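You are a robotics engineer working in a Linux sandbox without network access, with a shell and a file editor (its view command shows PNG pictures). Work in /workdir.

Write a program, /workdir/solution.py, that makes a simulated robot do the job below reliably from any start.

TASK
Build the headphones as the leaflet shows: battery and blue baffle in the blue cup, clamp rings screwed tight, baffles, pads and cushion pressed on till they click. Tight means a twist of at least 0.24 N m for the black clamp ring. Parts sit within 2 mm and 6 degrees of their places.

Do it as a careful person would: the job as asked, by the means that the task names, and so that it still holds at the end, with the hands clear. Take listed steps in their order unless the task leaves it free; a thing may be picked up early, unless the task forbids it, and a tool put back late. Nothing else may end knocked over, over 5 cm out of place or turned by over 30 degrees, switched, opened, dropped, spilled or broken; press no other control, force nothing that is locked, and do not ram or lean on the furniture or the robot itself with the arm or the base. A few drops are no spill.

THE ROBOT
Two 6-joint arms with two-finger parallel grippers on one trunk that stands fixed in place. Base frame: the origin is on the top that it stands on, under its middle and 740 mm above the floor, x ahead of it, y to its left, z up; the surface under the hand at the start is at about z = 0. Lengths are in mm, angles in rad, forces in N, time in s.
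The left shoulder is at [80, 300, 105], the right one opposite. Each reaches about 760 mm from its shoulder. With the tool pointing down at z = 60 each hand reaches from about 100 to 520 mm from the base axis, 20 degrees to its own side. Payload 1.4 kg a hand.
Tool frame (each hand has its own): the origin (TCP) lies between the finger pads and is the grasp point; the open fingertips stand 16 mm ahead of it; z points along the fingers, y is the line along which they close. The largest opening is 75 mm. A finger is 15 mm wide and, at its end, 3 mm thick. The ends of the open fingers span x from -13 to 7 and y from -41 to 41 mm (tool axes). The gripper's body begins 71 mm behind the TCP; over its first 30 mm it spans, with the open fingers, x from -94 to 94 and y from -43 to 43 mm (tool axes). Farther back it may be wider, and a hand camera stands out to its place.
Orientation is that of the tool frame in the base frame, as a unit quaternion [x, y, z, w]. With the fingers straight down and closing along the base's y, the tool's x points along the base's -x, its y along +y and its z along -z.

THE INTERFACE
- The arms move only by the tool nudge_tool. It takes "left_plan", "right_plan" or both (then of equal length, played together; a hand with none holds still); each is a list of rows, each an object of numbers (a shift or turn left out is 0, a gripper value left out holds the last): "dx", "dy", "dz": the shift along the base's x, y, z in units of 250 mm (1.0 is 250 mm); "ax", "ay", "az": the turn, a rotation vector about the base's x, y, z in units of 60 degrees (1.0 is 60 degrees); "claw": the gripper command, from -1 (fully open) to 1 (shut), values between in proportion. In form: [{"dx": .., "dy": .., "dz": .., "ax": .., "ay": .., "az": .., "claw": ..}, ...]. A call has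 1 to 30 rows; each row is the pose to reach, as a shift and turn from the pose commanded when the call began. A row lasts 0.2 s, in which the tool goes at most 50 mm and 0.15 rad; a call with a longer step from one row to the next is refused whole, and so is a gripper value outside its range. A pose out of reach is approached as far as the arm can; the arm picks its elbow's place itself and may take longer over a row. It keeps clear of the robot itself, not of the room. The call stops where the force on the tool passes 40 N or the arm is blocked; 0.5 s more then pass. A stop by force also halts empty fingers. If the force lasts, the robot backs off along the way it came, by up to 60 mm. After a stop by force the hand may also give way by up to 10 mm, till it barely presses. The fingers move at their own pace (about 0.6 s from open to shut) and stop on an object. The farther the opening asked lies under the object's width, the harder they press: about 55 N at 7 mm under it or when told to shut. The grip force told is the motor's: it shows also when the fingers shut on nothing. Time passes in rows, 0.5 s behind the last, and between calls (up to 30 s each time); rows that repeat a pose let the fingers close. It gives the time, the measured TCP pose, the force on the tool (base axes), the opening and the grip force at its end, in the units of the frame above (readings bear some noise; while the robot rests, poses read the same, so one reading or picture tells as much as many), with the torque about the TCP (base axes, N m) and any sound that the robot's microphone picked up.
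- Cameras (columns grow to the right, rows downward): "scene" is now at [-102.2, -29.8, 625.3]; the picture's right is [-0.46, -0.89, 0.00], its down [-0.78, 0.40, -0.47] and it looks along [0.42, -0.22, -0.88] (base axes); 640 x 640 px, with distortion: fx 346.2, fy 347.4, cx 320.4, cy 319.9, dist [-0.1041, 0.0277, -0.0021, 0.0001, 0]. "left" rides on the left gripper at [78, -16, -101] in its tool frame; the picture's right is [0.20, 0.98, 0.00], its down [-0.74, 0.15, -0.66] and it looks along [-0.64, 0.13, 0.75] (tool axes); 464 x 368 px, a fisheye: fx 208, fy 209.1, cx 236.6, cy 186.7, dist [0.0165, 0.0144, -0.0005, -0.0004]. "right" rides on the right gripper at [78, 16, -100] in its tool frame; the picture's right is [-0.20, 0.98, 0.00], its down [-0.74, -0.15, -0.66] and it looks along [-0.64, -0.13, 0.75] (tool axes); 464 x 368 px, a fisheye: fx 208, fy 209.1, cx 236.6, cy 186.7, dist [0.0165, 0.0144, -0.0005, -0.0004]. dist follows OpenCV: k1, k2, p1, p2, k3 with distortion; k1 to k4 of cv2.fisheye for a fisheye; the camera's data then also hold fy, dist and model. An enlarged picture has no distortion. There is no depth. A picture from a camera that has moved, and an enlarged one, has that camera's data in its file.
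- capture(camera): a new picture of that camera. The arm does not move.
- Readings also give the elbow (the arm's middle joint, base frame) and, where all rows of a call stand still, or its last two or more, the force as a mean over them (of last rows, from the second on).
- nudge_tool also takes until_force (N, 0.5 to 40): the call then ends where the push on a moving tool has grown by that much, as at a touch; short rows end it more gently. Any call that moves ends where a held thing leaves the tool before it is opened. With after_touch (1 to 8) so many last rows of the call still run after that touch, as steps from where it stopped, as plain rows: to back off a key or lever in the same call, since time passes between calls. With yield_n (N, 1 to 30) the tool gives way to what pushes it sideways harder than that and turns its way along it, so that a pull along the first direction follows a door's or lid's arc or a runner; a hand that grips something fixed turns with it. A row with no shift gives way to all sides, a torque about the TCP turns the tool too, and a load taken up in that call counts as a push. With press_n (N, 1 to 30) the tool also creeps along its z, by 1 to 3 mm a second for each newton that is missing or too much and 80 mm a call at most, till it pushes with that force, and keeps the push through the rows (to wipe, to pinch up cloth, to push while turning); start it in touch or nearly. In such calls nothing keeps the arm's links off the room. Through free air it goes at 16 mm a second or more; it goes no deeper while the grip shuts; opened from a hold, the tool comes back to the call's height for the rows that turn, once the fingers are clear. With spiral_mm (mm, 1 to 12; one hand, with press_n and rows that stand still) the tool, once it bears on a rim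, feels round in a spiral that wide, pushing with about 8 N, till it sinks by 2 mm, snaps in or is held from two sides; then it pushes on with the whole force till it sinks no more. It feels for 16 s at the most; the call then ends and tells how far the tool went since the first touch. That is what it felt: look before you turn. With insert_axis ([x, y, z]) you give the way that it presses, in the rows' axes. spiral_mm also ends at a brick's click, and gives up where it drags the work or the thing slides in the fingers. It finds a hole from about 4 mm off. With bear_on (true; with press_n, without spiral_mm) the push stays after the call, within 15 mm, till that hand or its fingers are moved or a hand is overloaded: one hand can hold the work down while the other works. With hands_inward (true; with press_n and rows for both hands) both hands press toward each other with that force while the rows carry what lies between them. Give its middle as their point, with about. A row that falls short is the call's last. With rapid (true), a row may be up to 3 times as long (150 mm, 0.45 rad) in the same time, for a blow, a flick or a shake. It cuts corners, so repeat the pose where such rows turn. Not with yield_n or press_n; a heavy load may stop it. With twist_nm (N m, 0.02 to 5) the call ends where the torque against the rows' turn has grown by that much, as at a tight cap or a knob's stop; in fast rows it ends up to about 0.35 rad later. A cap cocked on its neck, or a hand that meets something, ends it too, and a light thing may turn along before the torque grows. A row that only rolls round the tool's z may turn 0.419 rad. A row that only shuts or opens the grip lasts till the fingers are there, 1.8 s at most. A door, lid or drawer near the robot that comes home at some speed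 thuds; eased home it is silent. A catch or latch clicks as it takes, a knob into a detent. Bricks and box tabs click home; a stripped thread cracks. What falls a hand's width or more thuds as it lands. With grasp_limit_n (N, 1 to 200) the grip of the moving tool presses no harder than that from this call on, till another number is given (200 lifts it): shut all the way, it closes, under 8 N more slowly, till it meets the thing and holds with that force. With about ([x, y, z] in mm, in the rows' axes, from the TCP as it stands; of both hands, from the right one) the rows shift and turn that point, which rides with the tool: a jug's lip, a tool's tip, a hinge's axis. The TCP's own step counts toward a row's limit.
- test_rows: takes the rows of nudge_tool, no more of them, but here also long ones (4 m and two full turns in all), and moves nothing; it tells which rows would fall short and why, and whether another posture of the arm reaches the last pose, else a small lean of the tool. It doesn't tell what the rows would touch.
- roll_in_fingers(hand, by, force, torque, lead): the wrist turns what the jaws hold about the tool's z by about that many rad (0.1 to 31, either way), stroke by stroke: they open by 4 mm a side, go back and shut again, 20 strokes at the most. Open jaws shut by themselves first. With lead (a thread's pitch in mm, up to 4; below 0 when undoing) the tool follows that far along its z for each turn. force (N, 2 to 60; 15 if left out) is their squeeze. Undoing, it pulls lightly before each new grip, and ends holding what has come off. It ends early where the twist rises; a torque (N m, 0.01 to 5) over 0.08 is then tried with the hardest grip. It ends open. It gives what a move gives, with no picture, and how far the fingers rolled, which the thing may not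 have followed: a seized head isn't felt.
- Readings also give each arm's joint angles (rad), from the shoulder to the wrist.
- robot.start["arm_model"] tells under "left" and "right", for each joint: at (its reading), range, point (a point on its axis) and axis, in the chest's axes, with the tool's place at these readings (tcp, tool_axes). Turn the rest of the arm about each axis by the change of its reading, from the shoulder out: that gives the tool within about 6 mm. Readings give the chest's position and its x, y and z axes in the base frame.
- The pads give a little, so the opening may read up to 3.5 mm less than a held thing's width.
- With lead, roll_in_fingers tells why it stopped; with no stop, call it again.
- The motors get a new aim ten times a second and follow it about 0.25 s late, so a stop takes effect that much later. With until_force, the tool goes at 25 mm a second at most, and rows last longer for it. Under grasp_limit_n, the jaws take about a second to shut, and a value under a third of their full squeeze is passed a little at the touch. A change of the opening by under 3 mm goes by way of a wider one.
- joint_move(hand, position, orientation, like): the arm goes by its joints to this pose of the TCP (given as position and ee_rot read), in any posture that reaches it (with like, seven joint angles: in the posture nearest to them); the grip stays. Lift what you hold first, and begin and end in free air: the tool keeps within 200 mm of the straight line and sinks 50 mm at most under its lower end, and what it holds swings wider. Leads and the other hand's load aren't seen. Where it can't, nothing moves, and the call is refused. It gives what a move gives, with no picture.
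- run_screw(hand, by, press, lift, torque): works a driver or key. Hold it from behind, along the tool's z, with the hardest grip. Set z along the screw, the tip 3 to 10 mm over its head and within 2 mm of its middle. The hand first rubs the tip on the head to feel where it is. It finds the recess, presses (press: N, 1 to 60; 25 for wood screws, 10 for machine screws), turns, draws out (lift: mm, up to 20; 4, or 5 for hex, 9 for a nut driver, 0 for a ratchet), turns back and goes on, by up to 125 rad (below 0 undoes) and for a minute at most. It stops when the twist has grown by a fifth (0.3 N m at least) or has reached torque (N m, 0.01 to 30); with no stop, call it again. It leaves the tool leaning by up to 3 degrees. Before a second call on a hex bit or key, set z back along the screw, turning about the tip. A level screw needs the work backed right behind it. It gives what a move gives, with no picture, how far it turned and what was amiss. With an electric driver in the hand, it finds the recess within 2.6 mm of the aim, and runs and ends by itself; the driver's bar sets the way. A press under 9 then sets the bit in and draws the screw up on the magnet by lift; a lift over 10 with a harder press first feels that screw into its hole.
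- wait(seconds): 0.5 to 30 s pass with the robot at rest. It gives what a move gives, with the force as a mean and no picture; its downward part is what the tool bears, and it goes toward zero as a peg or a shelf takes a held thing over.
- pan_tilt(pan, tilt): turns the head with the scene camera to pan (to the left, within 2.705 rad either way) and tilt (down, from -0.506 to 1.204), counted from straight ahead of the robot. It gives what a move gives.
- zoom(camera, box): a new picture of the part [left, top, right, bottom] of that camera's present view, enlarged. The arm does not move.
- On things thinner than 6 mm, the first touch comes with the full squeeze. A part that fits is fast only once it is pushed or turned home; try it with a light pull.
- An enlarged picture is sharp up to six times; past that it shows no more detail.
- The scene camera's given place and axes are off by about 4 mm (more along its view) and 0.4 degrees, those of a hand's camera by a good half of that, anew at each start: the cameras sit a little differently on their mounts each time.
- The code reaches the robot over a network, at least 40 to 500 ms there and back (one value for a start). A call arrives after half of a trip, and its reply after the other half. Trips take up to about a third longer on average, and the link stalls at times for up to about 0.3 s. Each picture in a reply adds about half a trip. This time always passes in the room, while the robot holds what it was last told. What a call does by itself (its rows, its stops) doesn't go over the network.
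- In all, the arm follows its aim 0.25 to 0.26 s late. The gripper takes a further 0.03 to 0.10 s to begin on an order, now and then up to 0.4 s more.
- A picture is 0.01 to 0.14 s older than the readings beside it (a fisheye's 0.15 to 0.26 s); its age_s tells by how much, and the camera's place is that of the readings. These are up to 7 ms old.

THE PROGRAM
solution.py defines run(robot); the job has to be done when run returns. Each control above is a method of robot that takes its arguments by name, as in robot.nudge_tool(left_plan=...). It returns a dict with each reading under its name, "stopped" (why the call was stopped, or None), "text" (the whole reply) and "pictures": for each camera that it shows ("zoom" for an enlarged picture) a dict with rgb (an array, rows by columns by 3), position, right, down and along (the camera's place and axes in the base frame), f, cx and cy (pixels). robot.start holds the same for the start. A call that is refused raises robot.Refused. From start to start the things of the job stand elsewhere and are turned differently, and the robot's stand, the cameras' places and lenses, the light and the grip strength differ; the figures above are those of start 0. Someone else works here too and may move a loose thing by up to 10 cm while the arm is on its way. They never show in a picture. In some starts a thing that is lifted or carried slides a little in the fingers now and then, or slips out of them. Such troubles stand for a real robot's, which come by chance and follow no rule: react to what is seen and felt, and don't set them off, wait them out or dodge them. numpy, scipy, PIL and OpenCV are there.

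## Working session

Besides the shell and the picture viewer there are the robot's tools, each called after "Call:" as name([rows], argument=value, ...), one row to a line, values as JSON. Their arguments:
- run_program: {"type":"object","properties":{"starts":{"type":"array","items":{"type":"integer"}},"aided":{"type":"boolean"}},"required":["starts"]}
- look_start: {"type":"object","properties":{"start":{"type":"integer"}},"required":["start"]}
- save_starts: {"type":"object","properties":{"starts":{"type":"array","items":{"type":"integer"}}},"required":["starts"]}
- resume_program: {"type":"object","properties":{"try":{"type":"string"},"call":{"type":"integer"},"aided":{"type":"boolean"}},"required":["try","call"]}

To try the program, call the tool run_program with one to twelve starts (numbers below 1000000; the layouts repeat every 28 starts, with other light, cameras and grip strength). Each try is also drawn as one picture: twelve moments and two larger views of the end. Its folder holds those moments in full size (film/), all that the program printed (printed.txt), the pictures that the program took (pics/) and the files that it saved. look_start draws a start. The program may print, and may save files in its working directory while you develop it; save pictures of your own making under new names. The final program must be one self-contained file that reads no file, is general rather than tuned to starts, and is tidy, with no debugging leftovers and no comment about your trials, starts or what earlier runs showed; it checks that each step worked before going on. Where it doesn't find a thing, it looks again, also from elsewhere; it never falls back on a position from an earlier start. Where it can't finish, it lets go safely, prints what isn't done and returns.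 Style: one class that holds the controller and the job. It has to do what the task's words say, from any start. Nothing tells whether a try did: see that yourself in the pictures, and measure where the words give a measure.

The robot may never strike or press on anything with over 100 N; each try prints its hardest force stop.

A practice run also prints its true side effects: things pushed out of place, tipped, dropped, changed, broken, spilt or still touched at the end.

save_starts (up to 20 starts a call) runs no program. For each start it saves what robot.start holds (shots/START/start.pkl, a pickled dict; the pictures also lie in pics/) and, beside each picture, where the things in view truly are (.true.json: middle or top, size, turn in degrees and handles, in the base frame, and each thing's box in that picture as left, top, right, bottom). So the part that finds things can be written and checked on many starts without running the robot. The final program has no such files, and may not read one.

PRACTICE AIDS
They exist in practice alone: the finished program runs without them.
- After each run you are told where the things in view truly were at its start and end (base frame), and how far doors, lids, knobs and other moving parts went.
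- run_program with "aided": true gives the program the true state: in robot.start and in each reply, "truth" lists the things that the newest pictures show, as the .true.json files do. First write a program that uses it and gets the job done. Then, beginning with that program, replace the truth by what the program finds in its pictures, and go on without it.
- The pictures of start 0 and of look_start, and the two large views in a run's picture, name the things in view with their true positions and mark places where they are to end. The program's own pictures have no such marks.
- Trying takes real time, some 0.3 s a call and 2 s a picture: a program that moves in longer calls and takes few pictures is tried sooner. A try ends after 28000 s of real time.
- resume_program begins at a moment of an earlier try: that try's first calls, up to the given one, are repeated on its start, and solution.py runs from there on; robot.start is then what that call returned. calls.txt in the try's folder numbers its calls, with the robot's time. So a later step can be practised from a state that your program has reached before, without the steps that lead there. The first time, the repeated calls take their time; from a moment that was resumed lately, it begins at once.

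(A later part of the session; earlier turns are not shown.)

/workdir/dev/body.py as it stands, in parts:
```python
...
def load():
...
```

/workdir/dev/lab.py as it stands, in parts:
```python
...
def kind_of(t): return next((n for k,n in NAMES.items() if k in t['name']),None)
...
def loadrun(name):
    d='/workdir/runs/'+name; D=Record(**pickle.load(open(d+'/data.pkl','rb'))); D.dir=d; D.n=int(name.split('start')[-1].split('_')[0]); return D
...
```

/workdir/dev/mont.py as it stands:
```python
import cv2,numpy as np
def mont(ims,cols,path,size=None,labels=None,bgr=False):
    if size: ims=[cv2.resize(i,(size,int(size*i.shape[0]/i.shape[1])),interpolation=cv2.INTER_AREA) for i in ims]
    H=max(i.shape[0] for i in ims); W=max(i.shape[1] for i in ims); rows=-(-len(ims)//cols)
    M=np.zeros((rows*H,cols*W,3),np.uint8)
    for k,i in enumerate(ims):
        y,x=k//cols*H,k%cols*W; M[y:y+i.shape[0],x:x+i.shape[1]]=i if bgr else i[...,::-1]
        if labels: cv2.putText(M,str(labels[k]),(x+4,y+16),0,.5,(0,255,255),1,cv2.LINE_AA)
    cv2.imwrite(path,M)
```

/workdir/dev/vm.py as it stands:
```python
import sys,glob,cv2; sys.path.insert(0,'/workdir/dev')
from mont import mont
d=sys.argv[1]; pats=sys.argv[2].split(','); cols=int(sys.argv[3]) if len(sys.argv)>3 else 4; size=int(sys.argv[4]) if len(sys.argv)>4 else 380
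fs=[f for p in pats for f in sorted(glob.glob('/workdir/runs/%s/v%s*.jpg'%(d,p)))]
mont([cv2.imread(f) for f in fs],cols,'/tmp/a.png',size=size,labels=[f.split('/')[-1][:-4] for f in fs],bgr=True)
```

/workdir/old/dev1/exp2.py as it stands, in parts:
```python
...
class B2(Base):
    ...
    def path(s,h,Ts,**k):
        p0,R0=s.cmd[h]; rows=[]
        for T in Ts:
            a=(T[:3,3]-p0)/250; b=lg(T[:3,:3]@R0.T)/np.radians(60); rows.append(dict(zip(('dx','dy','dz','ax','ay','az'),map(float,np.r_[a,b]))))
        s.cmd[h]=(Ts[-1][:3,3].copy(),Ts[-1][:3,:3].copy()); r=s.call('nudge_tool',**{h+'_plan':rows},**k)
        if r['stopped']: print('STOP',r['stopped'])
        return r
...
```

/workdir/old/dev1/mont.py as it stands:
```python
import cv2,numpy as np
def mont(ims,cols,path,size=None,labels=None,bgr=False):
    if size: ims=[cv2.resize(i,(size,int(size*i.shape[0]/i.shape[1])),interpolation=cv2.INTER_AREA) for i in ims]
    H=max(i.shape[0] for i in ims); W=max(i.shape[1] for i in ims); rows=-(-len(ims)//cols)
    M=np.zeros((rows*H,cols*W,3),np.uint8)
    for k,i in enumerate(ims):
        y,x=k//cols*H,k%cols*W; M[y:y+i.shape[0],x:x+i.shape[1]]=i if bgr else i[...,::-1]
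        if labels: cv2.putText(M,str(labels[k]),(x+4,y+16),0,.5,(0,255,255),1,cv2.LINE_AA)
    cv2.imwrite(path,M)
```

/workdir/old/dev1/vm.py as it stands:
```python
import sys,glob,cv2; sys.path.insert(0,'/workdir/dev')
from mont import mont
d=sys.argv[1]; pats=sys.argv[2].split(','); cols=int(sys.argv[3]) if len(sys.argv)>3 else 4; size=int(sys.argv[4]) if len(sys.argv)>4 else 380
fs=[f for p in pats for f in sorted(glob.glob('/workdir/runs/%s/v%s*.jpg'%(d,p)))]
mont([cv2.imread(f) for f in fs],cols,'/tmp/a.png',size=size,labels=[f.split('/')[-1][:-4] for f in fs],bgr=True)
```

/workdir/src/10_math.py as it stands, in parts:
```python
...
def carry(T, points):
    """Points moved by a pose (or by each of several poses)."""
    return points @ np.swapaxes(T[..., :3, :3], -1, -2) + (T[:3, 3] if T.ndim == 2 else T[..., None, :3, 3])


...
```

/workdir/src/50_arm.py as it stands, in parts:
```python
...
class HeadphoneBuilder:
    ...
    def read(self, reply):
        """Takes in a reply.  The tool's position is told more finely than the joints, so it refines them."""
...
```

```bash
cd /workdir && export PYTHONPATH=$PYTHONPATH:dev; cat > /tmp/a.py <<'E'
from lab import *
for d in sorted(glob.glob('runs/0[23][8912]_start*')):
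    n=os.path.basename(d)
    try: D=loadrun(n)
    except Exception as e: continue
    log=open(d+'/log.txt').read()
    if 'STEP assemble cushion' not in log: continue
    i0=int([l for l in log.split('\n') if 'STEP assemble cushion' in l][0].split()[0][1:])
    ev=[(i,e['r'].get('heard')) for i,e in enumerate(D.log,1) if i>i0 and e['r'].get('heard') and ('snap' in e['r']['heard'] or 'pop' in e['r']['heard'])]
    if not ev: continue
    i=ev[0][0]; e=D.log[i-1]; side='left' if 'left_plan' in e['k'] else 'right'
    def tr(rng):
        for j in rng:
            t=D.log[j]['r'].get('truth') or []
            c=[x for x in t if kind_of(x)=='cushion']; f=[x for x in t if 'frame' in x['name'] or 'headband' in x['name']]
            if c and f and D.log[j]['c'] in('zoom','capture'): return j+1,c[0]['centre'],c[0]['yaw'],c[0]['tilt'],f[0]['centre'],f[0]['yaw']
    m=[m for m in D.views if m['i']<i][-1]
    H=m['held']; 
    print(n,ev[:3],side,'F',e['r'][side+'_force'],'w',e['r'][side+'_grip_width'],'tool z in part',inv(H)[:3,2].round(2),'tip',carry(inv(H),TIP).round(1))
    print('     before',tr(range(i-1,0,-1)),'after',tr(range(i,len(D.log))))
E
python3 /tmp/a.py
```

```text
028_start36 [(584, 'snap'), (586, 'pop')] right F [3.5, 2.9, 3.1] w 18.9 tool z in part [ 0.08  0.2  -0.98] tip [ -7.3 -23.1  17.9]
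     before (578, [456.0, -32.0, 47.0], -87.0, 1, [456.0, -32.0, 47.0], -87.0) after (589, [462.0, -31.0, 29.0], -89.0, 0, [462.0, -31.0, 29.0], -89.0)
028_start47 [(601, 'snap')] right F [2.0, 1.8, 9.5] w 19.7 tool z in part [ 0.05  0.01 -1.  ] tip [-7.6 23.  16.8]
     before (595, [461.0, -235.0, 51.0], -89.0, 2, [461.0, -235.0, 51.0], -89.0) after (606, [461.0, -236.0, 28.0], -90.0, 0, [461.0, -236.0, 28.0], -90.0)
028_start48 [(644, 'snap')] right F [3.7, 1.5, 7.0] w 19.0 tool z in part [ 0.09  0.18 -0.98] tip [ -7.  -23.5  17.9]
     before (638, [463.0, -31.0, 56.0], -89.0, 0, [463.0, -31.0, 56.0], -89.0) after (649, [462.0, -31.0, 28.0], -89.0, 0, [462.0, -31.0, 28.0], -89.0)
029_start56 [(619, 'snap')] right F [3.0, 1.2, 4.6] w 19.0 tool z in part [-0.    0.03 -1.  ] tip [-3.9 -0.8 17.3]
     before (614, [462.0, -236.0, 54.0], -90.0, 1, [462.0, -236.0, 54.0], -90.0) after None
031_start101 [(789, 'snap')] right F [-0.9, 0.7, 3.2] w 19.4 tool z in part [ 0.  0. -1.] tip [-3.3  2.1 18.3]
     before (784, [411.0, -285.0, 53.0], -90.0, 2, [411.0, -285.0, 53.0], -90.0) after None
031_start105 [(769, 'snap'), (771, 'pop'), (784, 'snap')] right F [3.0, 0.7, 1.5] w 18.9 tool z in part [-0.02  0.19 -0.98] tip [-3.9 -0.3 19. ]
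     before (764, [462.0, -134.0, 54.0], -90.0, 2, [462.0, -134.0, 54.0], -90.0) after (778, [461.0, -133.0, 28.0], -89.0, 0, [461.0, -133.0, 28.0], -89.0)
031_start91 [(822, 'snap')] right F [5.3, 4.2, 2.3] w 19.4 tool z in part [ 0.03  0.2  -0.98] tip [-4.   0.7 19.7]
     before (817, [459.0, -33.0, 49.0], -89.0, 2, [459.0, -33.0, 49.0], -89.0) after None
031_start95 [(783, 'snap')] right F [-2.6, -0.2, 7.3] w 19.2 tool z in part [ 0.   -0.21 -0.98] tip [-3.2 -1.3 18.9]
     before (777, [462.0, -234.0, 53.0], -90.0, 3, [462.0, -234.0, 53.0], -90.0) after None
031_start96 [(707, 'snap')] left F [0.8, -1.5, 1.9] w 19.2 tool z in part [-0.02 -0.39 -0.92] tip [-4.  -4.3 20.3]
     before (702, [460.0, 68.0, 50.0], -90.0, 3, [460.0, 68.0, 50.0], -90.0) after None
031_start98 [(770, 'snap')] right F [-0.3, 1.4, 7.4] w 19.2 tool z in part [-0.    0.56 -0.83] tip [-3.7  3.  20.5]
     before (764, [463.0, 68.0, 50.0], -88.0, 2, [463.0, 68.0, 50.0], -88.0) after None
032_start101 [(229, 'snap')] right F [-2.8, 0.3, 6.8] w 19.3 tool z in part [ 0.   -0.01 -1.  ] tip [-3.6  2.6 19.5]
     before (223, [412.0, -283.0, 55.0], -91.0, 2, [412.0, -283.0, 55.0], -91.0) after None
032_start105 [(194, 'snap'), (196, 'pop'), (208, 'snap')] right F [4.8, 0.8, 3.8] w 20.0 tool z in part [ 0.09 -0.02 -1.  ] tip [-3.1  0.4 16.5]
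     before (189, [461.0, -136.0, 50.0], -90.0, 1, [461.0, -136.0, 50.0], -90.0) after (202, [462.0, -135.0, 28.0], -89.0, 0, [462.0, -135.0, 28.0], -89.0)
032_start110 [(527, 'snap')] left F [0.8, -1.4, 4.5] w 19.1 tool z in part [-0.01 -0.06 -1.  ] tip [-3.8  0.8 18.1]
     before (521, [459.0, 166.0, 48.0], -90.0, 0, [459.0, 166.0, 48.0], -90.0) after None
032_start86 [(240, 'snap')] left F [4.7, -2.2, 3.1] w 19.0 tool z in part [ 0.01 -0.39 -0.92] tip [-3.9 -3.1 20.2]
     before (235, [462.0, 65.0, 48.0], -90.0, 1, [462.0, 65.0, 48.0], -90.0) after None
032_start87 [(202, 'snap')] right F [2.3, 1.0, 8.0] w 18.9 tool z in part [-0.03 -0.02 -1.  ] tip [-3.8  1.3 20.2]
     before (196, [462.0, -136.0, 51.0], -91.0, 3, [462.0, -136.0, 51.0], -91.0) after None
032_start90 [(199, 'snap')] right F [5.2, 2.6, 2.0] w 19.3 tool z in part [ 0.    0.58 -0.82] tip [-3.9  3.6 20.7]
     before (194, [464.0, 15.0, 56.0], -90.0, 1, [464.0, 15.0, 56.0], -90.0) after None
032_start95 [(116, 'snap')] right F [1.6, 0.2, 2.8] w 19.2 tool z in part [-0.01 -0.38 -0.92] tip [-3.5 -1.2 19.3]
     before (111, [461.0, -234.0, 51.0], -90.0, 2, [461.0, -234.0, 51.0], -90.0) after None
032_start98 [(124, 'snap'), (126, 'pop'), (139, 'snap')] right F [9.9, 5.6, 4.8] w 19.2 tool z in part [-0.    0.57 -0.82] tip [-3.9  3.1 22. ]
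     before (119, [462.0, 66.0, 53.0], -90.0, 1, [462.0, 66.0, 53.0], -90.0) after (134, [463.0, 63.0, 28.0], -90.0, 0, [463.0, 63.0, 28.0], -90.0)
```

```bash
cd /workdir && export PYTHONPATH=$PYTHONPATH:dev; python3 dev/vm.py 032_start98 119,134,136,140 2 500; cat shots/14/pics/*scene*.true.json | head -c 2500
```

```text
{"time_s": 0.0, "things": [{"name": "pouch battery", "centre": [228.0, 215.0, 17.0], "size": [36.0, 26.0, 9.0], "yaw": -86.0, "tilt": 0, "foot_top_z": [12.0, 21.0], "box": [228, 345, 247, 356]}, {"name": "radio module", "centre": [188.0, -102.0, 16.0], "size": [36.0, 26.0, 9.0], "yaw": -36.0, "tilt": 36, "foot_top_z": [-1.0, 33.0], "box": [374, 368, 394, 388]}, {"name": "gold driver", "centre": [412.0, 457.0, 20.0], "size": [40.0, 40.0, 16.0], "yaw": -13.0, "tilt": 0, "foot_top_z": [12.0, 29.0], "box": [153, 272, 169, 286]}, {"name": "steel grille", "centre": [308.0, 353.0, 19.0], "size": [45.0, 45.0, 6.0], "yaw": -90.0, "tilt": 0, "foot_top_z": [16.0, 22.0], "box": [178, 307, 197, 324]}, {"name": "felt disc", "centre": [210.0, -337.0, 15.0], "size": [44.0, 43.0, 8.0], "yaw": 13.0, "tilt": 35, "foot_top_z": [-3.0, 34.0], "box": [486, 365, 501, 386]}, {"name": "gold driver", "centre": [152.0, 56.0, 8.0], "size": [40.0, 40.0, 16.0], "yaw": 76.0, "tilt": 0, "foot_top_z": [0.0, 17.0], "box": [297, 380, 317, 400]}, {"name": "steel grille", "centre": [308.0, -223.0, 19.0], "size": [45.0, 45.0, 6.0], "yaw": -90.0, "tilt": 0, "foot_top_z": [16.0, 22.0], "box": [426, 322, 446, 341]}, {"name": "blue baffle", "centre": [95.0, 161.0, 6.0], "size": [80.0, 80.0, 11.0], "yaw": -179.0, "tilt": 0, "foot_top_z": [0.0, 11.0], "box": [231, 395, 272, 435]}, {"name": "black clamp ring", "centre": [450.0, 369.0, 20.0], "size": [54.0, 53.0, 15.0], "yaw": -21.0, "tilt": 0,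 "foot_top_z": [12.0, 27.0], "box": [187, 261, 209, 280]}, {"name": "brown ear pad", "centre": [407.0, 263.0, 27.0], "size": [95.0, 93.0, 29.0], "yaw": 17.0, "tilt": 0, "foot_top_z": [12.0, 41.0], "box": [213, 266, 253, 302]}, {"name": "red baffle", "centre": [318.0, -123.0, 18.0], "size": [80.0, 80.0, 11.0], "yaw": -90.0, "tilt": 0, "foot_top_z": [12.0, 23.0], "box": [374, 312, 409, 342]}, {"name": "black clamp ring", "centre": [320.0, -287.0, 20.0], "size": [54.0, 53.0, 15.0], "yaw": 175.0, "tilt": 0, "foot_top_z": [12.0, 27.0], "box": [450, 317, 476, 341]}, {"name": "brown ear pad", "centre": [571.0, -273.0, 15.0], "size": [95.0, 93.0, 29.0], "yaw": -39.0, "tilt": 0, "foot_top_z": [0.0, 29.0], "box": [423, 237, 457, 268]}, {"name": "headband cushion", "centre": [375.0, -352.0, 21.0], "size": [96.0, 31.0, 31.0], "yaw": 124.0, "tilt": 90, "foot_top_z": [-12.0, 53.0], "box": [473, 300, 501, 320]}, {"name": "headphone frame", "centre": [358.0, 65.0, 28.0], "size": [224.0, 232.0, 31.0], "yaw": -90.0, "tilt": 0, "fo
```

View /tmp/a.png

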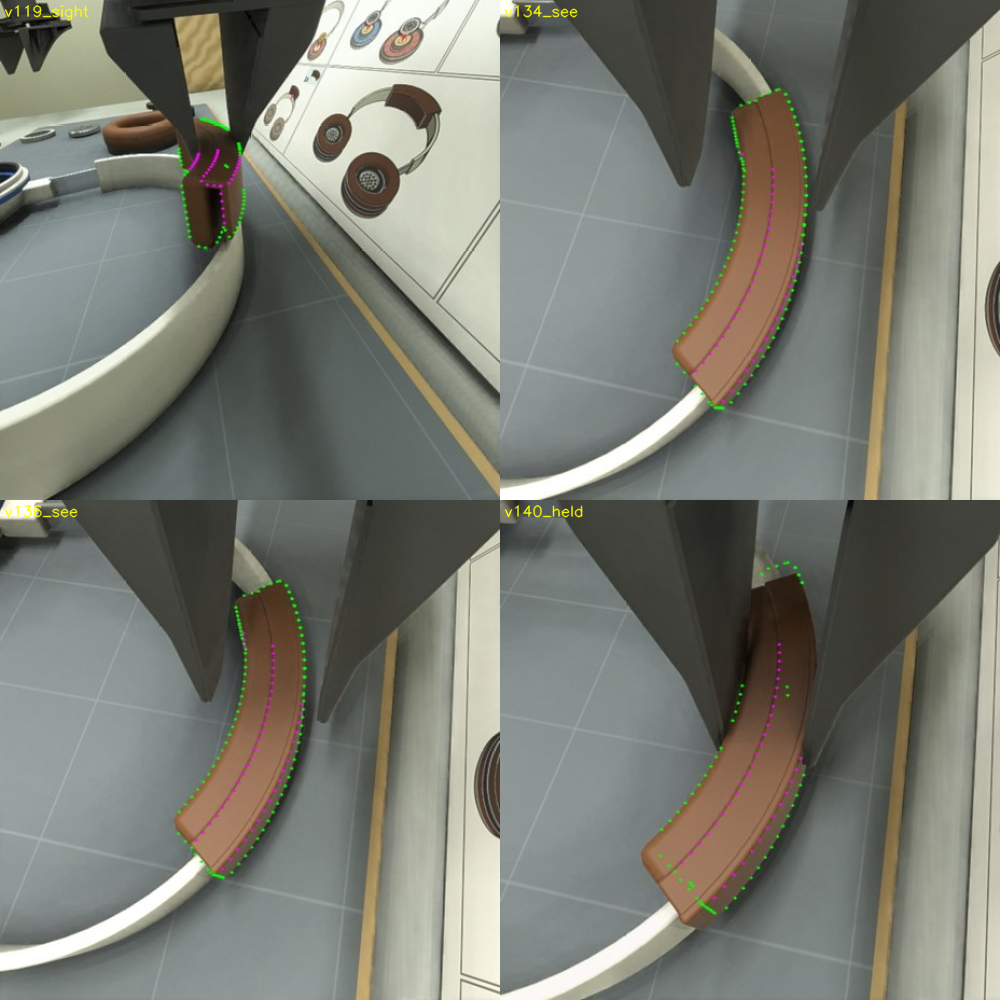

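```bash
cd /workdir && sed -n '120,128p' runs/032_start98/calls.txt | cut -c1-150; sed -n '192,198p' runs/032_start105/calls.txt | cut -c1-150; cat > solution.py <<'E'
import os
def run(robot):
    side='right'; st={'z':0}
    def mv(tag,rows,**k):
        r=robot.nudge_tool(**{side+'_plan':rows},**k)
        print(tag,r[side+'_position'],r[side+'_force'],r[side+'_grip_width'],r.get('heard') or '',r['stopped'] or '')
    def dz(tag,d,n=5): mv(tag,[{'dz':d*(k+1)/n/250} for k in range(n)]+[{'dz':d/250}])
    def jaw(tag,w,f=200): mv(tag,[{'claw':1-w/37.5}],grasp_limit_n=f)
    def wait():
        r=robot.wait(seconds=1); 
        if r.get('heard'): print('   wait',r['heard'])
    def tr():
        r=robot.capture(camera=side); print('   T',[(t['name'][:10],t['centre'],t['yaw'],t['tilt']) for t in r.get('truth',[]) if 'cushion' in t['name'] or 'frame' in t['name']],r.get('heard') or '')
    tr(); wait()
    jaw('A open',25); wait(); tr()
    jaw('B close',0); wait(); jaw('B open',25); wait()
    jaw('C close',0); dz('C down',-15); wait(); tr(); dz('C up',15); jaw('C open',25); wait(); tr()
    jaw('D close',0,10); dz('D down',-15); wait(); dz('D up',15); jaw('D open',25,10); wait(); tr()
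    dz('E raise',30); jaw('E shut',0); dz('E down',-22); dz('E down',-8); dz('E down',-8); dz('E down',-8); tr(); dz('E up',46); wait(); tr()
E
```

```text
120 206.7 s nudge_tool
121 208.0 s nudge_tool
122 209.7 s nudge_tool
123 216.4 s nudge_tool
124 218.9 s nudge_tool
125 219.9 s nudge_tool
126 221.3 s nudge_tool
127 223.6 s nudge_tool
128 224.9 s nudge_tool
192 333.8 s nudge_tool
193 340.4 s nudge_tool
194 343.0 s nudge_tool
195 344.0 s nudge_tool
196 344.9 s nudge_tool
197 347.1 s nudge_tool
198 348.5 s nudge_tool
```

Call:
resume_program(try="032_start98", call=125, aided=true)

```text
start 98: the program ran to its end; ended at 265 s after 34 calls; force stops 0; side effects: none; picture: runs/033_start98/film.png
truly, at the start (base frame, mm): pouch battery middle [228.0, 215.0, 17.0], turned -86.0 degrees; radio module middle [188.0, -102.0, 16.0], turned -36.0 degrees; gold driver middle [412.0, 457.0, 20.0], turned -13.0 degrees; steel grille middle [308.0, 353.0, 19.0], turned -90.0 degrees; felt disc middle [210.0, -337.0, 15.0], turned 13.0 degrees; gold driver middle [152.0, 56.0, 8.0], turned 76.0 degrees; steel grille middle [308.0, -223.0, 19.0], turned -90.0 degrees; blue baffle middle [95.0, 161.0, 6.0], turned -179.0 degrees; black clamp ring middle [450.0, 369.0, 20.0], turned -21.0 degrees; brown ear pad middle [407.0, 263.0, 27.0], turned 17.0 degrees; red baffle middle [318.0, -123.0, 18.0], turned -90.0 degrees; black clamp ring middle [320.0, -287.0, 20.0], turned 175.0 degrees; brown ear pad middle [571.0, -273.0, 15.0], turned -39.0 degrees; headband cushion middle [375.0, -352.0, 21.0], turned 124.0 degrees; headphone frame middle [358.0, 65.0, 28.0], turned -90.0 degrees; grey work board middle [350.0, 65.0, 16.0], turned -90.0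 degrees
truly, at the end (base frame, mm): pouch battery middle [228.0, 215.0, 17.0], turned -86.0 degrees; radio module middle [188.0, -102.0, 16.0], turned -36.0 degrees; felt disc middle [134.0, 402.0, 4.0], turned -99.0 degrees; gold driver middle [412.0, 457.0, 20.0], turned -13.0 degrees; steel grille middle [308.0, 353.0, 19.0], turned -90.0 degrees; gold driver middle [152.0, 56.0, 8.0], turned 76.0 degrees; steel grille middle [308.0, -223.0, 19.0], turned -90.0 degrees; blue baffle middle [95.0, 161.0, 6.0], turned -179.0 degrees; black clamp ring middle [450.0, 369.0, 20.0], turned -21.0 degrees; brown ear pad middle [407.0, 263.0, 27.0], turned 17.0 degrees; red baffle middle [318.0, -123.0, 18.0], turned -90.0 degrees; brown ear pad middle [571.0, -273.0, 15.0], turned -39.0 degrees; headband cushion middle [463.0, 62.0, 28.0], turned -91.0 degrees; grey work board middle [350.0, 65.0, 16.0], turned -90.0 degrees; headphone leaflet middle [629.0, 53.0, 133.0], turned -92.0 degrees; headphone frame middle [359.0, 63.0, 28.0], turned -91.0 degrees
   T [('headband c', [463.0, 63.0, 28.0], -90.0, 1)] 
A open [471.6, 65.4, 52.1] [0.6, 1.0, -0.4] 25.3 pop 
   T [('headband c', [463.0, 63.0, 28.0], -90.0, 0)] 
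B close [471.6, 65.5, 52.4] [1.3, 0.3, 0.9] 19.1 snap 
B open [471.8, 65.5, 51.8] [3.9, 2.7, 0.9] 25.1  
C close [471.6, 65.4, 51.8] [3.6, 1.9, 2.1] 19.3  
C down [471.2, 66.0, 50.7] [7.7, 5.5, 8.6] 19.3  
   T [('headband c', [464.0, 63.0, 28.0], -90.0, 0)] 
C up [471.0, 64.7, 52.0] [-5.1, -3.2, 0.4] 19.3  
C open [471.8, 64.5, 55.2] [-5.7, -2.9, -1.3] 25.3  
   T [('headband c', [463.0, 62.0, 28.0], -90.0, 0)] 
D close [471.7, 64.5, 55.5] [6.2, 3.2, 2.3] 19.3  
D down [470.9, 65.6, 54.5] [3.4, 1.0, 6.0] 19.3  
D up [470.5, 65.1, 54.9] [-11.1, -7.3, -0.3] 19.5  
D open [471.6, 65.1, 54.1] [2.2, 1.7, 0.8] 24.6  
   T [('headband c', [463.0, 62.0, 28.0], -91.0, 0)] 
E raise [471.9, 65.6, 87.3] [-4.9, -4.0, -2.5] 24.6  
E shut [471.5, 65.8, 87.2] [-5.4, -4.3, -2.3] 0.0  
E down [472.5, 66.8, 64.3] [5.6, 2.4, 3.4] 0.0  
E down [472.1, 66.8, 63.7] [0.0, -0.4, 3.8] 0.0  
E down [472.0, 66.8, 63.6] [4.1, 1.8, 6.2] 0.0  
E down [471.9, 66.7, 63.2] [3.5, 0.9, 8.4] 0.0  
   T [('headband c', [463.0, 62.0, 28.0], -91.0, 0)] 
E up [470.6, 65.6, 87.4] [-6.3, -4.8, -1.6] 0.0  
   T [('headband c', [463.0, 62.0, 28.0], -91.0, 0)]
```

```bash
cd /workdir && dev/st 032_start100 cushion 45 170; echo; dev/st 032_start89 cushion 40 200; echo;  dev/st 032_start110 cushion 200 170 | grep -E "see cushion|option" | awk 'NR%3!=0' | head -50
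```

```text
[59 117] STEP assemble cushion band cpu 45
[65 137] see cushion right 0.89 [-1.1 4.4 -4.2 0.2 -3.7 1.5] tilt 91 dz -2.6
[65 137] option right cost 9.6 pick 9.6 pitch 1.82 at [538 -233 15.] stop [394 -171 37.]
[67 144] see cushion right 0.87 [0.5 0.5 -2.2 -0.1 -0.3 -0.2] tilt 90 dz -2.2
[72 151] held 0.58 [-1 0.7 4.8 4.8 0.7 1.1] 33.7
[75 157] SLID [1.2 0.6 -4.9 -4.7 -0.9 -1 ]
[85 177] see cushion right 0.88 [0.1 0.9 -3.6 -5.1 -1 -0.1] tilt 89 dz -2.9
[85 177] option right cost 0.1 pick 0.0 pitch 1.57 at [397 -184 27.] stop [394 -151 37.]
[87 181] see cushion right 0.93 [-0.5 1.1 -2.4 -0.7 0.5 0.1] tilt 89 dz -2.0
[93 189] held 0.90 [0.5 0.1 1 -0.2 0.1 0.2] 30.4
[106 211] see cushion right 0.85 [-0.5 1.2 -3.3 -4.6 -1.5 0.6] tilt 90 dz -3.0
[106 211] option right cost 0.1 pick 0.0 pitch 1.57 at [394 -166 27.] stop [394 -151 37.]
[108 214] see cushion right 0.93 [-0.4 1.6 -2.6 -0.9 0.7 0 ] tilt 89 dz -2.0
[114 223] held 0.90 [0.4 0.1 0.8 0.4 0.2 -0 ] 30.6
[127 243] see cushion right 0.85 [-0.9 2.3 -4.1 -4.4 -1.7 0.2] tilt 90 dz -3.7
[127 243] option right cost 0.1 pick 0.0 pitch 1.57 at [394 -165 27.] stop [394 -151 37.]
[129 246] see cushion right 0.95 [0.3 0.2 -2.7 -1 0.8 -0.1] tilt 89 dz -2.1
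[135 255] held 0.91 [-0.5 0.1 -0.5 -0.4 0.2 0.2] 30.5
[148 276] see cushion right 0.87 [-0.3 0.9 -3.6 -4.1 -1.7 0.3] tilt 90 dz -3.6
[148 276] option right cost 0.1 pick 0.0 pitch 1.57 at [395 -166 27.] stop [394 -151 37.]
[150 280] see cushion right 0.96 [-0.5 2 -2.8 -1.2 0.8 0.1] tilt 89 dz -2.2
[155 287] held 0.91 [-0.8 0.1 -0.6 -0.4 -0.1 0.1] 30.8
[164 299] SETBACK the cushion does not get to its place []
[170 310] see cushion right 0.85 [0.1 0.7 -3.3 -4.4 -1.6 0.1] tilt 89 dz -3.2
[170 310] option right cost 0.1 pick 0.0 pitch 1.57 at [394 -166 27.] stop [394 -151 37.]
[172 313] see cushion right 0.95 [-0.4 1 -2.5 -0.8 0.6 0.1] tilt 89 dz -2.1
[178 322] held 0.90 [0.7 0.1 0.7 -0.1 0.5 0.5] 30.4
[191 342] see cushion right 0.87 [-0.3 1.6 -3.1 -4.3 -1.5 -0.3] tilt 89 dz -2.9
[191 342] option right cost 0.1 pick 0.0 pitch 1.57 at [395 -165 27.] stop [394 -151 37.]
[193 346] see cushion right 0.93 [-0.1 1.1 -2.6 -0.7 0.5 0.1] tilt 89 dz -2.2
[199 354] held 0.88 [-0.7 0.1 -0.5 -0.1 -0.2 0 ] 30.2
[212 375] see cushion right 0.85 [-0.2 0.7 -2.8 -4.1 -1.4 0.1] tilt 89 dz -2.8
[212 375] option right cost 0.1 pick 0.0 pitch 1.57 at [394 -167 27.] stop [394 -151 37.]
[214 378] see cushion right 0.95 [-0.5 1.6 -2.3 -0.5 0.6 0.2] tilt 89 dz -1.9
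[220 387] held 0.93 [1.3 0.1 0.3 0.3 0.2 0.1] 30.6
[233 408] see cushion right 0.86 [-0.8 1.5 -2.9 -3.2 -1.7 0.4] tilt 90 dz -3.6
[233 408] option right cost 0.1 pick 0.0 pitch 1.57 at [394 -165 27.] stop [394 -151 37.]
[235 412] see cushion right 0.97 [-0.1 0.3 -2.7 -1 0.9 -0 ] tilt 89 dz -2.1
[239 418] held 0.91 [-0.4 0.1 -0.9 0.2 0.2 0.3] 30.5
[252 437] see cushion right 0.88 [-0.5 1.3 -3.2 -3.2 -1.8 -0.2] tilt 90 dz -3.4
[252 437] option right cost 0.1 pick 0.0 pitch 1.57 at [395 -165 27.] stop [394 -151 37.]
[254 440] see cushion right 0.95 [-0.3 1.3 -2.6 -1.1 0.8 0 ] tilt 89 dz -2.1
[258 446] held 0.90 [-0.7 0.1 -0.6 0.1 0.1 0 ] 30.4
[267 458] SETBACK the cushion does not get to its place []
[273 470] see cushion right 0.87 [-1.1 1.2 -3.1 -3.3 -1.6 0.4] tilt 89 dz -3.1

[57 111] STEP assemble cushion band cpu 41
[58 121] SETBACK no way for the arm to get there ['approach', 'approach']
[60 138] SETBACK no way for the arm to get there ['approach', 'approach']
[62 151] SETBACK no way for the arm to get there ['approach', 'approach']
[68 163] see cushion right 0.60 [14 41.4 -7.2 -38.2 17.9 -171 ] tilt 89 dz -6.7
[68 163] SETBACK no way for the arm to get there ['approach', 'approach']
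[72 183] see cushion right 0.60 [1.1 -0.4 -6 0 -0 -0 ] tilt 89 dz -6.0
[72 183] SETBACK no way for the arm to get there ['approach', 'approach']
[72 183] se(turn=(pi,0,0)))),'at',middle(part).round(),'stop',None if stop is None else stop[:3,3].round()); return r
 ~~~~~~~~~~~~~~~~^^^^^^^^^^^
 File "SRC", line 1407, in approach
 option = self.travel(options)
 File "SRC", line 1051, in travel
 raise Setback('no way for the arm to get there')
RuntimeError: no way for the arm to get there

During handling of the above exception, another exception occurred:

Traceback (most recent call last):
 File "/workdir/dev/lab.py", line 112, in lab_run
 try: b.build()
 ~~~~~~~^^
 File "SRC", line 1651, in build
 self.do_steps()
 ~~~~~~~~~~~~~^^
 File "solution.py", line 6, in do_steps
 super().do_steps()
 ~~~~~~~~~~~~~~~~^^
 File "SRC", line 1645, in do_steps
 self.attempt(self.assemble, name, place)
 ~~~~~~~~~~~~^^^^^^^^^^^^^^^^^^^^^^^^^^^^
 File "/workdir/dev/lab.py", line 67, in attempt
 return super().attempt(act,*a)
 ~~~~~~~~~~~~~~~^^^^^^^^
 File "SRC", line 1616, in attempt
 return action(*arguments)
 File "/workdir/dev/lab.py", line 65, in act
 if n[0]>=s.patience: raise KeyError('patience')
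 ^^^^^^^^^^^^^^^^^^^^^^^^^^
KeyError: 'patience'

[81 184] see cushion right 0.93 [14.2 6.3 -15 -6.9 -3.2 -4.1] tilt 98 dz -9.1
[81 184] option right cost 19.2 pick 10.6 pitch 1.57 at [513 -241 17.] stop [412 -10 10.]
[101 226] see cushion right 0.86 [-0.5 -1.7 8.8 -36.4 26.6 3.8] tilt 91 dz -7.3
[105 245] see cushion right 0.92 [3.1 1.3 -4.7 -0.4 -1.3 -0.3] tilt 91 dz -4.6
[107 247] see cushion right 0.96 [0.2 0.7 -4.7 -0.1 -0.4 -0.1] tilt 91 dz -4.7
[124 278] see cushion right 0.89 [1 -0.9 6.2 -27.2 36.2 0.4] tilt 91 dz -7.9
[131 307] see cushion right 0.96 [0.2 -0.9 -8.1 -0.1 -0.8 0.1] tilt 92 dz -7.7
[131 307] option right cost 7.3 pick 2.5 pitch 1.57 at [398 -42 27.] stop [356 -32 10.]
[151 340] see cushion right 0.99 [-0.4 -0.3 10.5 -44.5 6.8 3.3] tilt 91 dz -6.7
[155 354] see cushion right 0.84 [-1.6 -1 -5.3 -1.4 0.8 -0.7] tilt 92 dz -6.2
[157 356] see cushion right 0.89 [-0.5 1.1 -7.6 0.7 -0.8 0.2] tilt 92 dz -7.1
[175 386] see cushion right 0.96 [0 1.2 10.3 -44.6 6.9 1.8] tilt 91 dz -7.0
[179 402] option right cost 5.3 pick 0.5 pitch 1.57 at [353 -20 28.] stop [356 -32 10.]
[181 404] see cushion right 0.88 [-0.1 1.5 -7.5 1 -0.8 0.1] tilt 92 dz -6.8
[205 453] see cushion right 0.80 [-1.8 -1.6 -4.6 -1.9 0.9 -0.6] tilt 93 dz -5.5
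[205 453] option right cost 4.3 pick 0.3 pitch 1.57 at [353 -25 27.] stop [356 -32 10.]
[225 485] see cushion right 0.94 [1 0.2 8.2 -44.7 -4 -0.8] tilt 91 dz -6.8
[229 499] see cushion right 0.82 [-1.7 -1.4 -5.2 -1.8 0.4 -0.6] tilt 93 dz -6.1
[231 501] see cushion right 0.93 [-0.7 1.6 -7.2 1.8 -0.6 0.4] tilt 91 dz -6.4
[249 532] see cushion right 0.93 [1.4 0.1 9.5 -45 -4.6 -0.4] tilt 91 dz -6.5
[253 547] option right cost 4.4 pick 0.4 pitch 1.57 at [354 -22 27.] stop [356 -32 10.]
[255 550] see cushion right 0.90 [-0.1 1.5 -7.2 1.8 -1.4 0.5] tilt 91 dz -6.5
[277 597] see cushion right 0.81 [-1.8 -1.1 -5.2 -1.6 0.9 -0.7] tilt 93 dz -6.2
[277 597] option right cost 5.4 pick 0.5 pitch 1.57 at [358 -23 28.] stop [356 -32 10.]
[296 628] see cushion right 0.94 [0.8 -1.1 10.2 -44.2 7.2 2 ] tilt 91 dz -6.9
[300 642] see cushion right 0.83 [-2.2 -1.4 -5.1 -1.8 1 -0.6] tilt 93 dz -6.2
[302 644] see cushion right 0.91 [-0.4 1.9 -7.2 0.8 -0.8 0.2] tilt 92 dz -6.6
[322 677] see cushion right 0.97 [1 -0.8 10.7 -44.1 7.5 1.2] tilt 91 dz -6.6
[326 691] option right cost 5.2 pick 0.4 pitch 1.57 at [354 -25 28.] stop [356 -32 10.]
[328 693] see cushion right 0.90 [-0.1 1.6 -8.2 1.4 -1.2 0.3] tilt 91 dz -7.2
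[350 739] see cushion right 0.85 [-1.4 -1.4 -5.2 -1.4 0.9 -0.7] tilt 93 dz -6.1
[350 739] option right cost 5.3 pick 0.4 pitch 1.57 at [354 -24 28.] stop [356 -32 10.]
[369 770] see cushion right 0.96 [0.6 -0.1 10.3 -44.4 7.2 2.2] tilt 91 dz -6.9
[373 786] see cushion right 0.87 [-1.6 -0.8 -5.3 -1.5 0.7 -0.7] tilt 92 dz -6.3
[375 788] see cushion right 0.89 [-0.7 1.4 -8.1 1.1 -0.8 0.3] tilt 91 dz -7.4
[393 819] see cushion right 0.97 [0.3 -2.3 9 -44.8 7.9 0.3] tilt 91 dz -6.7
[397 835] option right cost 5.3 pick 0.5 pitch 1.57 at [355 -24 28.] stop [356 -32 10.]
[399 837] see cushion right 0.88 [-0.8 1.6 -7.5 1 -0.7 0.1] tilt 92 dz -6.9
[421 883] see cushion right 0.79 [-1.6 -1.7 -4.7 -1.7 0.8 -0.7] tilt 93 dz -5.5
[421 883] option right cost 4.3 pick 0.3 pitch 1.57 at [350 -22 27.] stop [356 -32 10.]
[443 918] see cushion right 0.98 [2.4 -0 10 -44.2 6.9 3.3] tilt 91 dz -6.9
[447 932] see cushion right 0.81 [-1.7 -1.7 -5.3 -1.6 0.8 -0.7] tilt 92 dz -6.3
[449 934] see cushion right 0.87 [-0.5 2 -7.6 0.8 -0.7 0.2] tilt 92 dz -7.1
[465 962] see cushion right 0.92 [0.1 -0.3 10.6 -44.5 6.9 2.5] tilt 91 dz -6.8
[469 979] option right cost 5.3 pick 0.4 pitch 1.57 at [354 -24 28.] stop [356 -32 10.]
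[471 981] see cushion right 0.89 [-0.3 1.3 -8 1.3 -0.9 0.2] tilt 92 dz -7.1
[496 1028] see cushion left 0.85 [2.1 -0.1 1.8 1.7 -0.1 -0.5] tilt 45 dz 2.1
[496 1028] option left cost 5.6 pick 4.6 pitch 0.00 at [355 -36 27.] stop None
```

```bash
cd /workdir && export PYTHONPATH=$PYTHONPATH:dev; cat dev/offl.py; cat dev/fake.py | head -120; ls runs/032_start89/*.jpg | tail -3; python3 dev/vm.py 032_start89 068,072 2 500; python3 - <<'E'
import json,glob
for L in (2,5,11,14,16,17,21,26):
    seen={}
    for f in glob.glob(f'shots/{L}/pics/*.true.json'):
        for t in json.load(open(f))['things']: seen[t['name']]=t
    F=seen.get('headphone frame',{}).get('centre'); c=seen.get('headband cushion')
    print(L,F,c and (c['centre'],c['yaw'],c['tilt']))
E
```

```text
import sys; sys.path.insert(0,'/workdir/dev')
from lab import *
def from_ck(run,k=-1):
    fs=sorted(glob.glob('/workdir/runs/%s/ck/*.pkl'%run),key=lambda f:float(os.path.basename(f)[:-4])); st=pickle.load(open(fs[k],'rb'))
    b=HeadphoneBuilder.__new__(HeadphoneBuilder); st.pop('scene'); b.__dict__.update(st); D=loadrun(run)
    if 'leaflet' not in st: b.leaflet=b.board@LEAFLET_AT
    for p in b.loose: p.kind=KINDS[p.name]
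    return b,D
"""kinematic dry run of the whole job with perfect perception"""
from lab import *
import core
LAY=pickle.load(open('/workdir/dev/layouts.pkl','rb'))
HS=np.array([[-1,37,-4,21],[1,-39,-1,17],[-37,45,-43,24],[-38,-56,-30,9],[4,61,-53,13],[-3,-55,-53,21],[83,21,-97,7],[85,19,-135,27],[67,17,-114,27],[-31,-13,-97,52],[10,0,-70,10],[-85,0,-70,12],[-82,60,-67,18],[-75,-53,-68,26.]])
def box(P,lo,hi):
    g=np.maximum(np.array(lo)-P,P-np.array(hi)); return norm(np.maximum(g,0),axis=-1)+np.minimum(g.max(-1),0)
def body_gap(arm,Q):
    T=forward(arm.chain,Q); L=link_poses(arm.chain,Q)[1]; B=np.r_[arm.chain.base,0]
    H=HS[:,:3]*[1,-arm.side,1]; H[:6,1]-=np.sign(H[:6,1])*(75-arm.opening)/2*np.array([1,1,.5,.5,.5,.5]); P=carry(T,H); U=unit(L[:,2]-L[:,1])[:,None]; V=P-L[:,1][:,None]; s=np.clip(dot(V,U),0,260)
    P1=carry(np.array([yaw(-q[0]) for q in Q]),P-B)
    return (np.min([box(P-B,(-25.9,-98.8,-99),(25.9,98.8,59.2)),box(P1,(-36,-23.5,-99),(34.3,23.5,141)),norm(V-s[...,None]*U,axis=-1)-37.8],0)-HS[:,3]).min(1)
core.locate=lambda view,kind,g,*a:Record(pose=g[0],score=1.); core.favour=lambda view,kind,found,*a:found
class Fake(HeadphoneBuilder):
    def __init__(s,n,seed=0):
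        st=pickle.load(open('/workdir/shots/%d/start.pkl'%n,'rb')); super().__init__(Record(start=st,Refused=KeyError)); F,P,miss=LAY[n]; s.n=n; s.rng=np.random.default_rng(seed*100+n)
        s.board=pose((*F,12)); s.leaflet=s.board@LEAFLET_AT; s.make_homes(); s.notes=[]; s.nrows=0; s.worst=99; s.asks=0; s.step=''
        if seed: s.error[:30]=s.rng.multivariate_normal(np.zeros(30),s.doubt[:30,:30])*.9; s.make_homes()
        for a in s.arms: a.aim=forward(a.chain,a.q); a.adrift=False
        for k,t in P:
            K=KINDS[k]; c=np.array(t['centre']); Tt=true_pose(t)
            G=[Tt] if t['tilt']<3 else s.guesses(K,c*[1,1,0])
            if t['tilt']>=3: G=[min(G,key=lambda T:abs(np.degrees(tilt(T))-t['tilt'])+3*abs(twist(inv(Tt)@levelled(K,T))[5]))]
            if k=='cushion' and (os.environ.get('LEAN') or n==16): G=[pose(c)@yaw(np.radians(t['yaw'])+pi/2)@pose(turn=(0,float(os.environ.get('LEAN',-pi/2)),0))@pose(-K.middle)]
            s.loose.append(Record(name=k,kind=K,pose=s.rest(K,G[0]),merit=2,sure=False))
        for k in miss:
            p=Record(name=k,kind=KINDS[k],pose=pose((*F,12)),merit=2,sure=False); s.loose.append(p); s.shove(p,500)
        only=os.environ.get('ONLY')
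        if only: s.steps=[x for x in s.steps if x[0] in only.split(',')]; last=max(i for i,x in enumerate(STEPS) if x in s.steps); first=min(i for i,x in enumerate(STEPS) if x in s.steps); s.loose=[p for p in s.loose if p.name in dict(STEPS[first:])]
        for p in s.loose:
            if seed and s.rng.random()<.3: s.shove(p,100)
    def shove(s,p,r):
        for _ in range(500):
            d=s.rng.uniform(-r,r,2); c=middle(p)[:2]+d; l=c-s.board[:2,3]
            if norm(d)>r or c[0]<80 or not(-352<l[0]<238 and abs(l[1])<425) or (l[0]>165-p.kind.radius and abs(l[1])<230+p.kind.radius): continue
            T=s.rest(p.kind,pose((*d,0))@p.pose) if tilt(p.pose)>1.2 else s.guesses(p.kind,np.r_[c,0])[-1 if p.kind.symmetry==ROUND else 0]
            X=s.posts(p); room=(norm(X[:,:2]-c,axis=1)-X[:,3]).min()
            if room>p.kind.radius+8 and min(box(np.r_[c-a.chain.base,0],(-36,-100,-9),(36,100,9)) for a in s.arms)>p.kind.radius+15 and norm(c)>90: p.pose=T; return
    def call(s,c,**k): return dict(stopped=None)
    def objection(s,arm,path):
        s.asks+=1; Q=np.vstack([np.linspace(a,b,4)[1:] for a,b in zip([arm.q,*path[:-1]],path)]); g=body_gap(arm,Q); o=s.arms[arm.side>0]
        g=np.minimum(g,[nearest(s.body(arm,q),s.body(o,o.q))-55 for q in Q])
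        return '' if g.min()>0 else 'no clear posture' if g[-1]<0 else 'fall short'
    def command(s,arm,Q,**k):
        Q=np.array(Q); s.nrows+=len(Q); lim=np.minimum(Q-arm.chain.limits[:,0],arm.chain.limits[:,1]-Q).min(); g=body_gap(arm,Q).min(); lw=np.min(s.leeway(arm,Q,arm.opening))
        jump=abs(np.diff(np.vstack([arm.q,Q]),axis=0)).max()
        if lim<-.01 or g<-4 or lw<0 or jump>.35: s.notes.append('%s: %s lim %.2f body %.0f lee %.0f jump %.2f'%(s.step,'/'.join([f.name for f in traceback.extract_stack()][-5:-2]),lim,g,lw,jump))
        arm.q=Q[-1]; arm.aim=forward(arm.chain,arm.q); return 'twist_nm' in k
    def follow(s,arm,path,push=0,**k): s.clicked=s.clicked or push>0; return s.command(arm,path,**k)
    def anchor(s,arm): arm.adrift=False
    def jaws(s,arm,o,force=200): arm.opening=o if o else 53 if force==25 else s.width-1
    def pick(s,part,o,seen): s.width=o.width; super().pick(part,o,seen)
    def look(s,*a): return Record(blockers=[],pose=None)
    def find_fingers(s,a): return True
    def fix(s,a,v): return True
    def see(s,arm,part): part.sure=True; return part.pose
    def check_hold(s,arm,v): pass
    def let_go(s,arm):
        p=super().let_go(arm); l=nearest_lean(p.kind,p.pose)[0]
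        if p.name=='cushion' and not s.place_at(middle(p)): y=p.pose[:3,1]; p.pose=s.rest(p.kind,pose(middle(p))@yaw(np.arctan2(-y[0],y[1]))@pose(turn=(0,l,0))@pose(-p.kind.middle))
        return p
    def calibrate(s,arm):
        if not os.environ.get('ONLY'): super().calibrate(arm)
    def examine(s,*a): return True
    def survey(s,w):
        for a in s.arms: s.park(a)
    def wiggle(s,arm,T,top,bottom): s.command(arm,s.trace(arm,[pose((0,0,z))@T for z in np.linspace(top,max(bottom,0),4)]))
    def approach(s,part,goal):
        o,seen,stop=r=super().approach(part,goal); p=pitch_of(o.hold)
        if os.environ.get('ONLY') or abs(o.tip[1,2])>.1 or o.cost>14 or abs(p)>.5 and stop is None or part.name=='cushion' and o.cost>14: s.notes.append('%s %s c%.0f p%.1f t%.0f%s'%(s.step,o.arm.name[0],o.cost,p,np.degrees(tilt(part.pose)),('' if stop is None else ' STOP')+(' CANT' if abs(o.tip[1,2])>.1 else '')))
        return r
    def attempt(s,action,*a):
        s.step=' '.join(a)
        def act(*a):
            try: return action(*a)
            except Setback as e:
                if sum('SETBACK' in x and x.startswith(s.step) for x in s.notes)>2: print(s.n,'FAIL',s.board[:2,3],s.notes[-1],[(middle(p).round(),round(np.degrees(tilt(p.pose)))) for p in s.loose if p.name in s.step],file=sys.stderr); os._exit(0)
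                s.notes.append('%s SETBACK %s %s'%(s.step,e,[f.name for f in traceback.extract_tb(e.__traceback__)][2:-1])); raise
        return super().attempt(act,*a)
def pitch_of(H): return -np.arcsin(H[2,0])
if __name__=='__main__':
    import io,contextlib
    seed=int(sys.argv[1])
    for n in map(int,sys.argv[2:]):
        t=time.time(); b=Fake(n,seed)
        with contextlib.redirect_stdout(io.StringIO()): b.build()
        N=list(dict.fromkeys(b.notes)); print(n,'OK' if not b.steps else 'FAIL',b.board[:2,3],'%.0fs rows %d asks %d |'%(time.time()-t,b.nrows,b.asks),' | '.join(N),flush=True)
runs/032_start89/v043_fix.jpg
runs/032_start89/v068_see.jpg
runs/032_start89/v072_see.jpg
2 [358.0, 65.0, 28.0] ([332.0, -354.0, 20.0], -128.0, 91)
5 [308.0, 215.0, 28.0] ([492.0, -94.0, 17.0], 149.0, 90)
11 [358.0, -235.0, 28.0] ([540.0, -599.0, 17.0], 9.0, 89)
14 [358.0, 65.0, 28.0] ([375.0, -352.0, 21.0], 124.0, 90)
16 [358.0, 165.0, 28.0] ([539.0, -225.0, 15.0], 93.0, 90)
17 [308.0, -285.0, 28.0] ([480.0, -553.0, 20.0], 13.0, 85)
21 [358.0, -135.0, 28.0] ([329.0, -554.0, 20.0], 96.0, 92)
26 [358.0, 165.0, 28.0] ([514.0, -245.0, 17.0], -128.0, 97)
```

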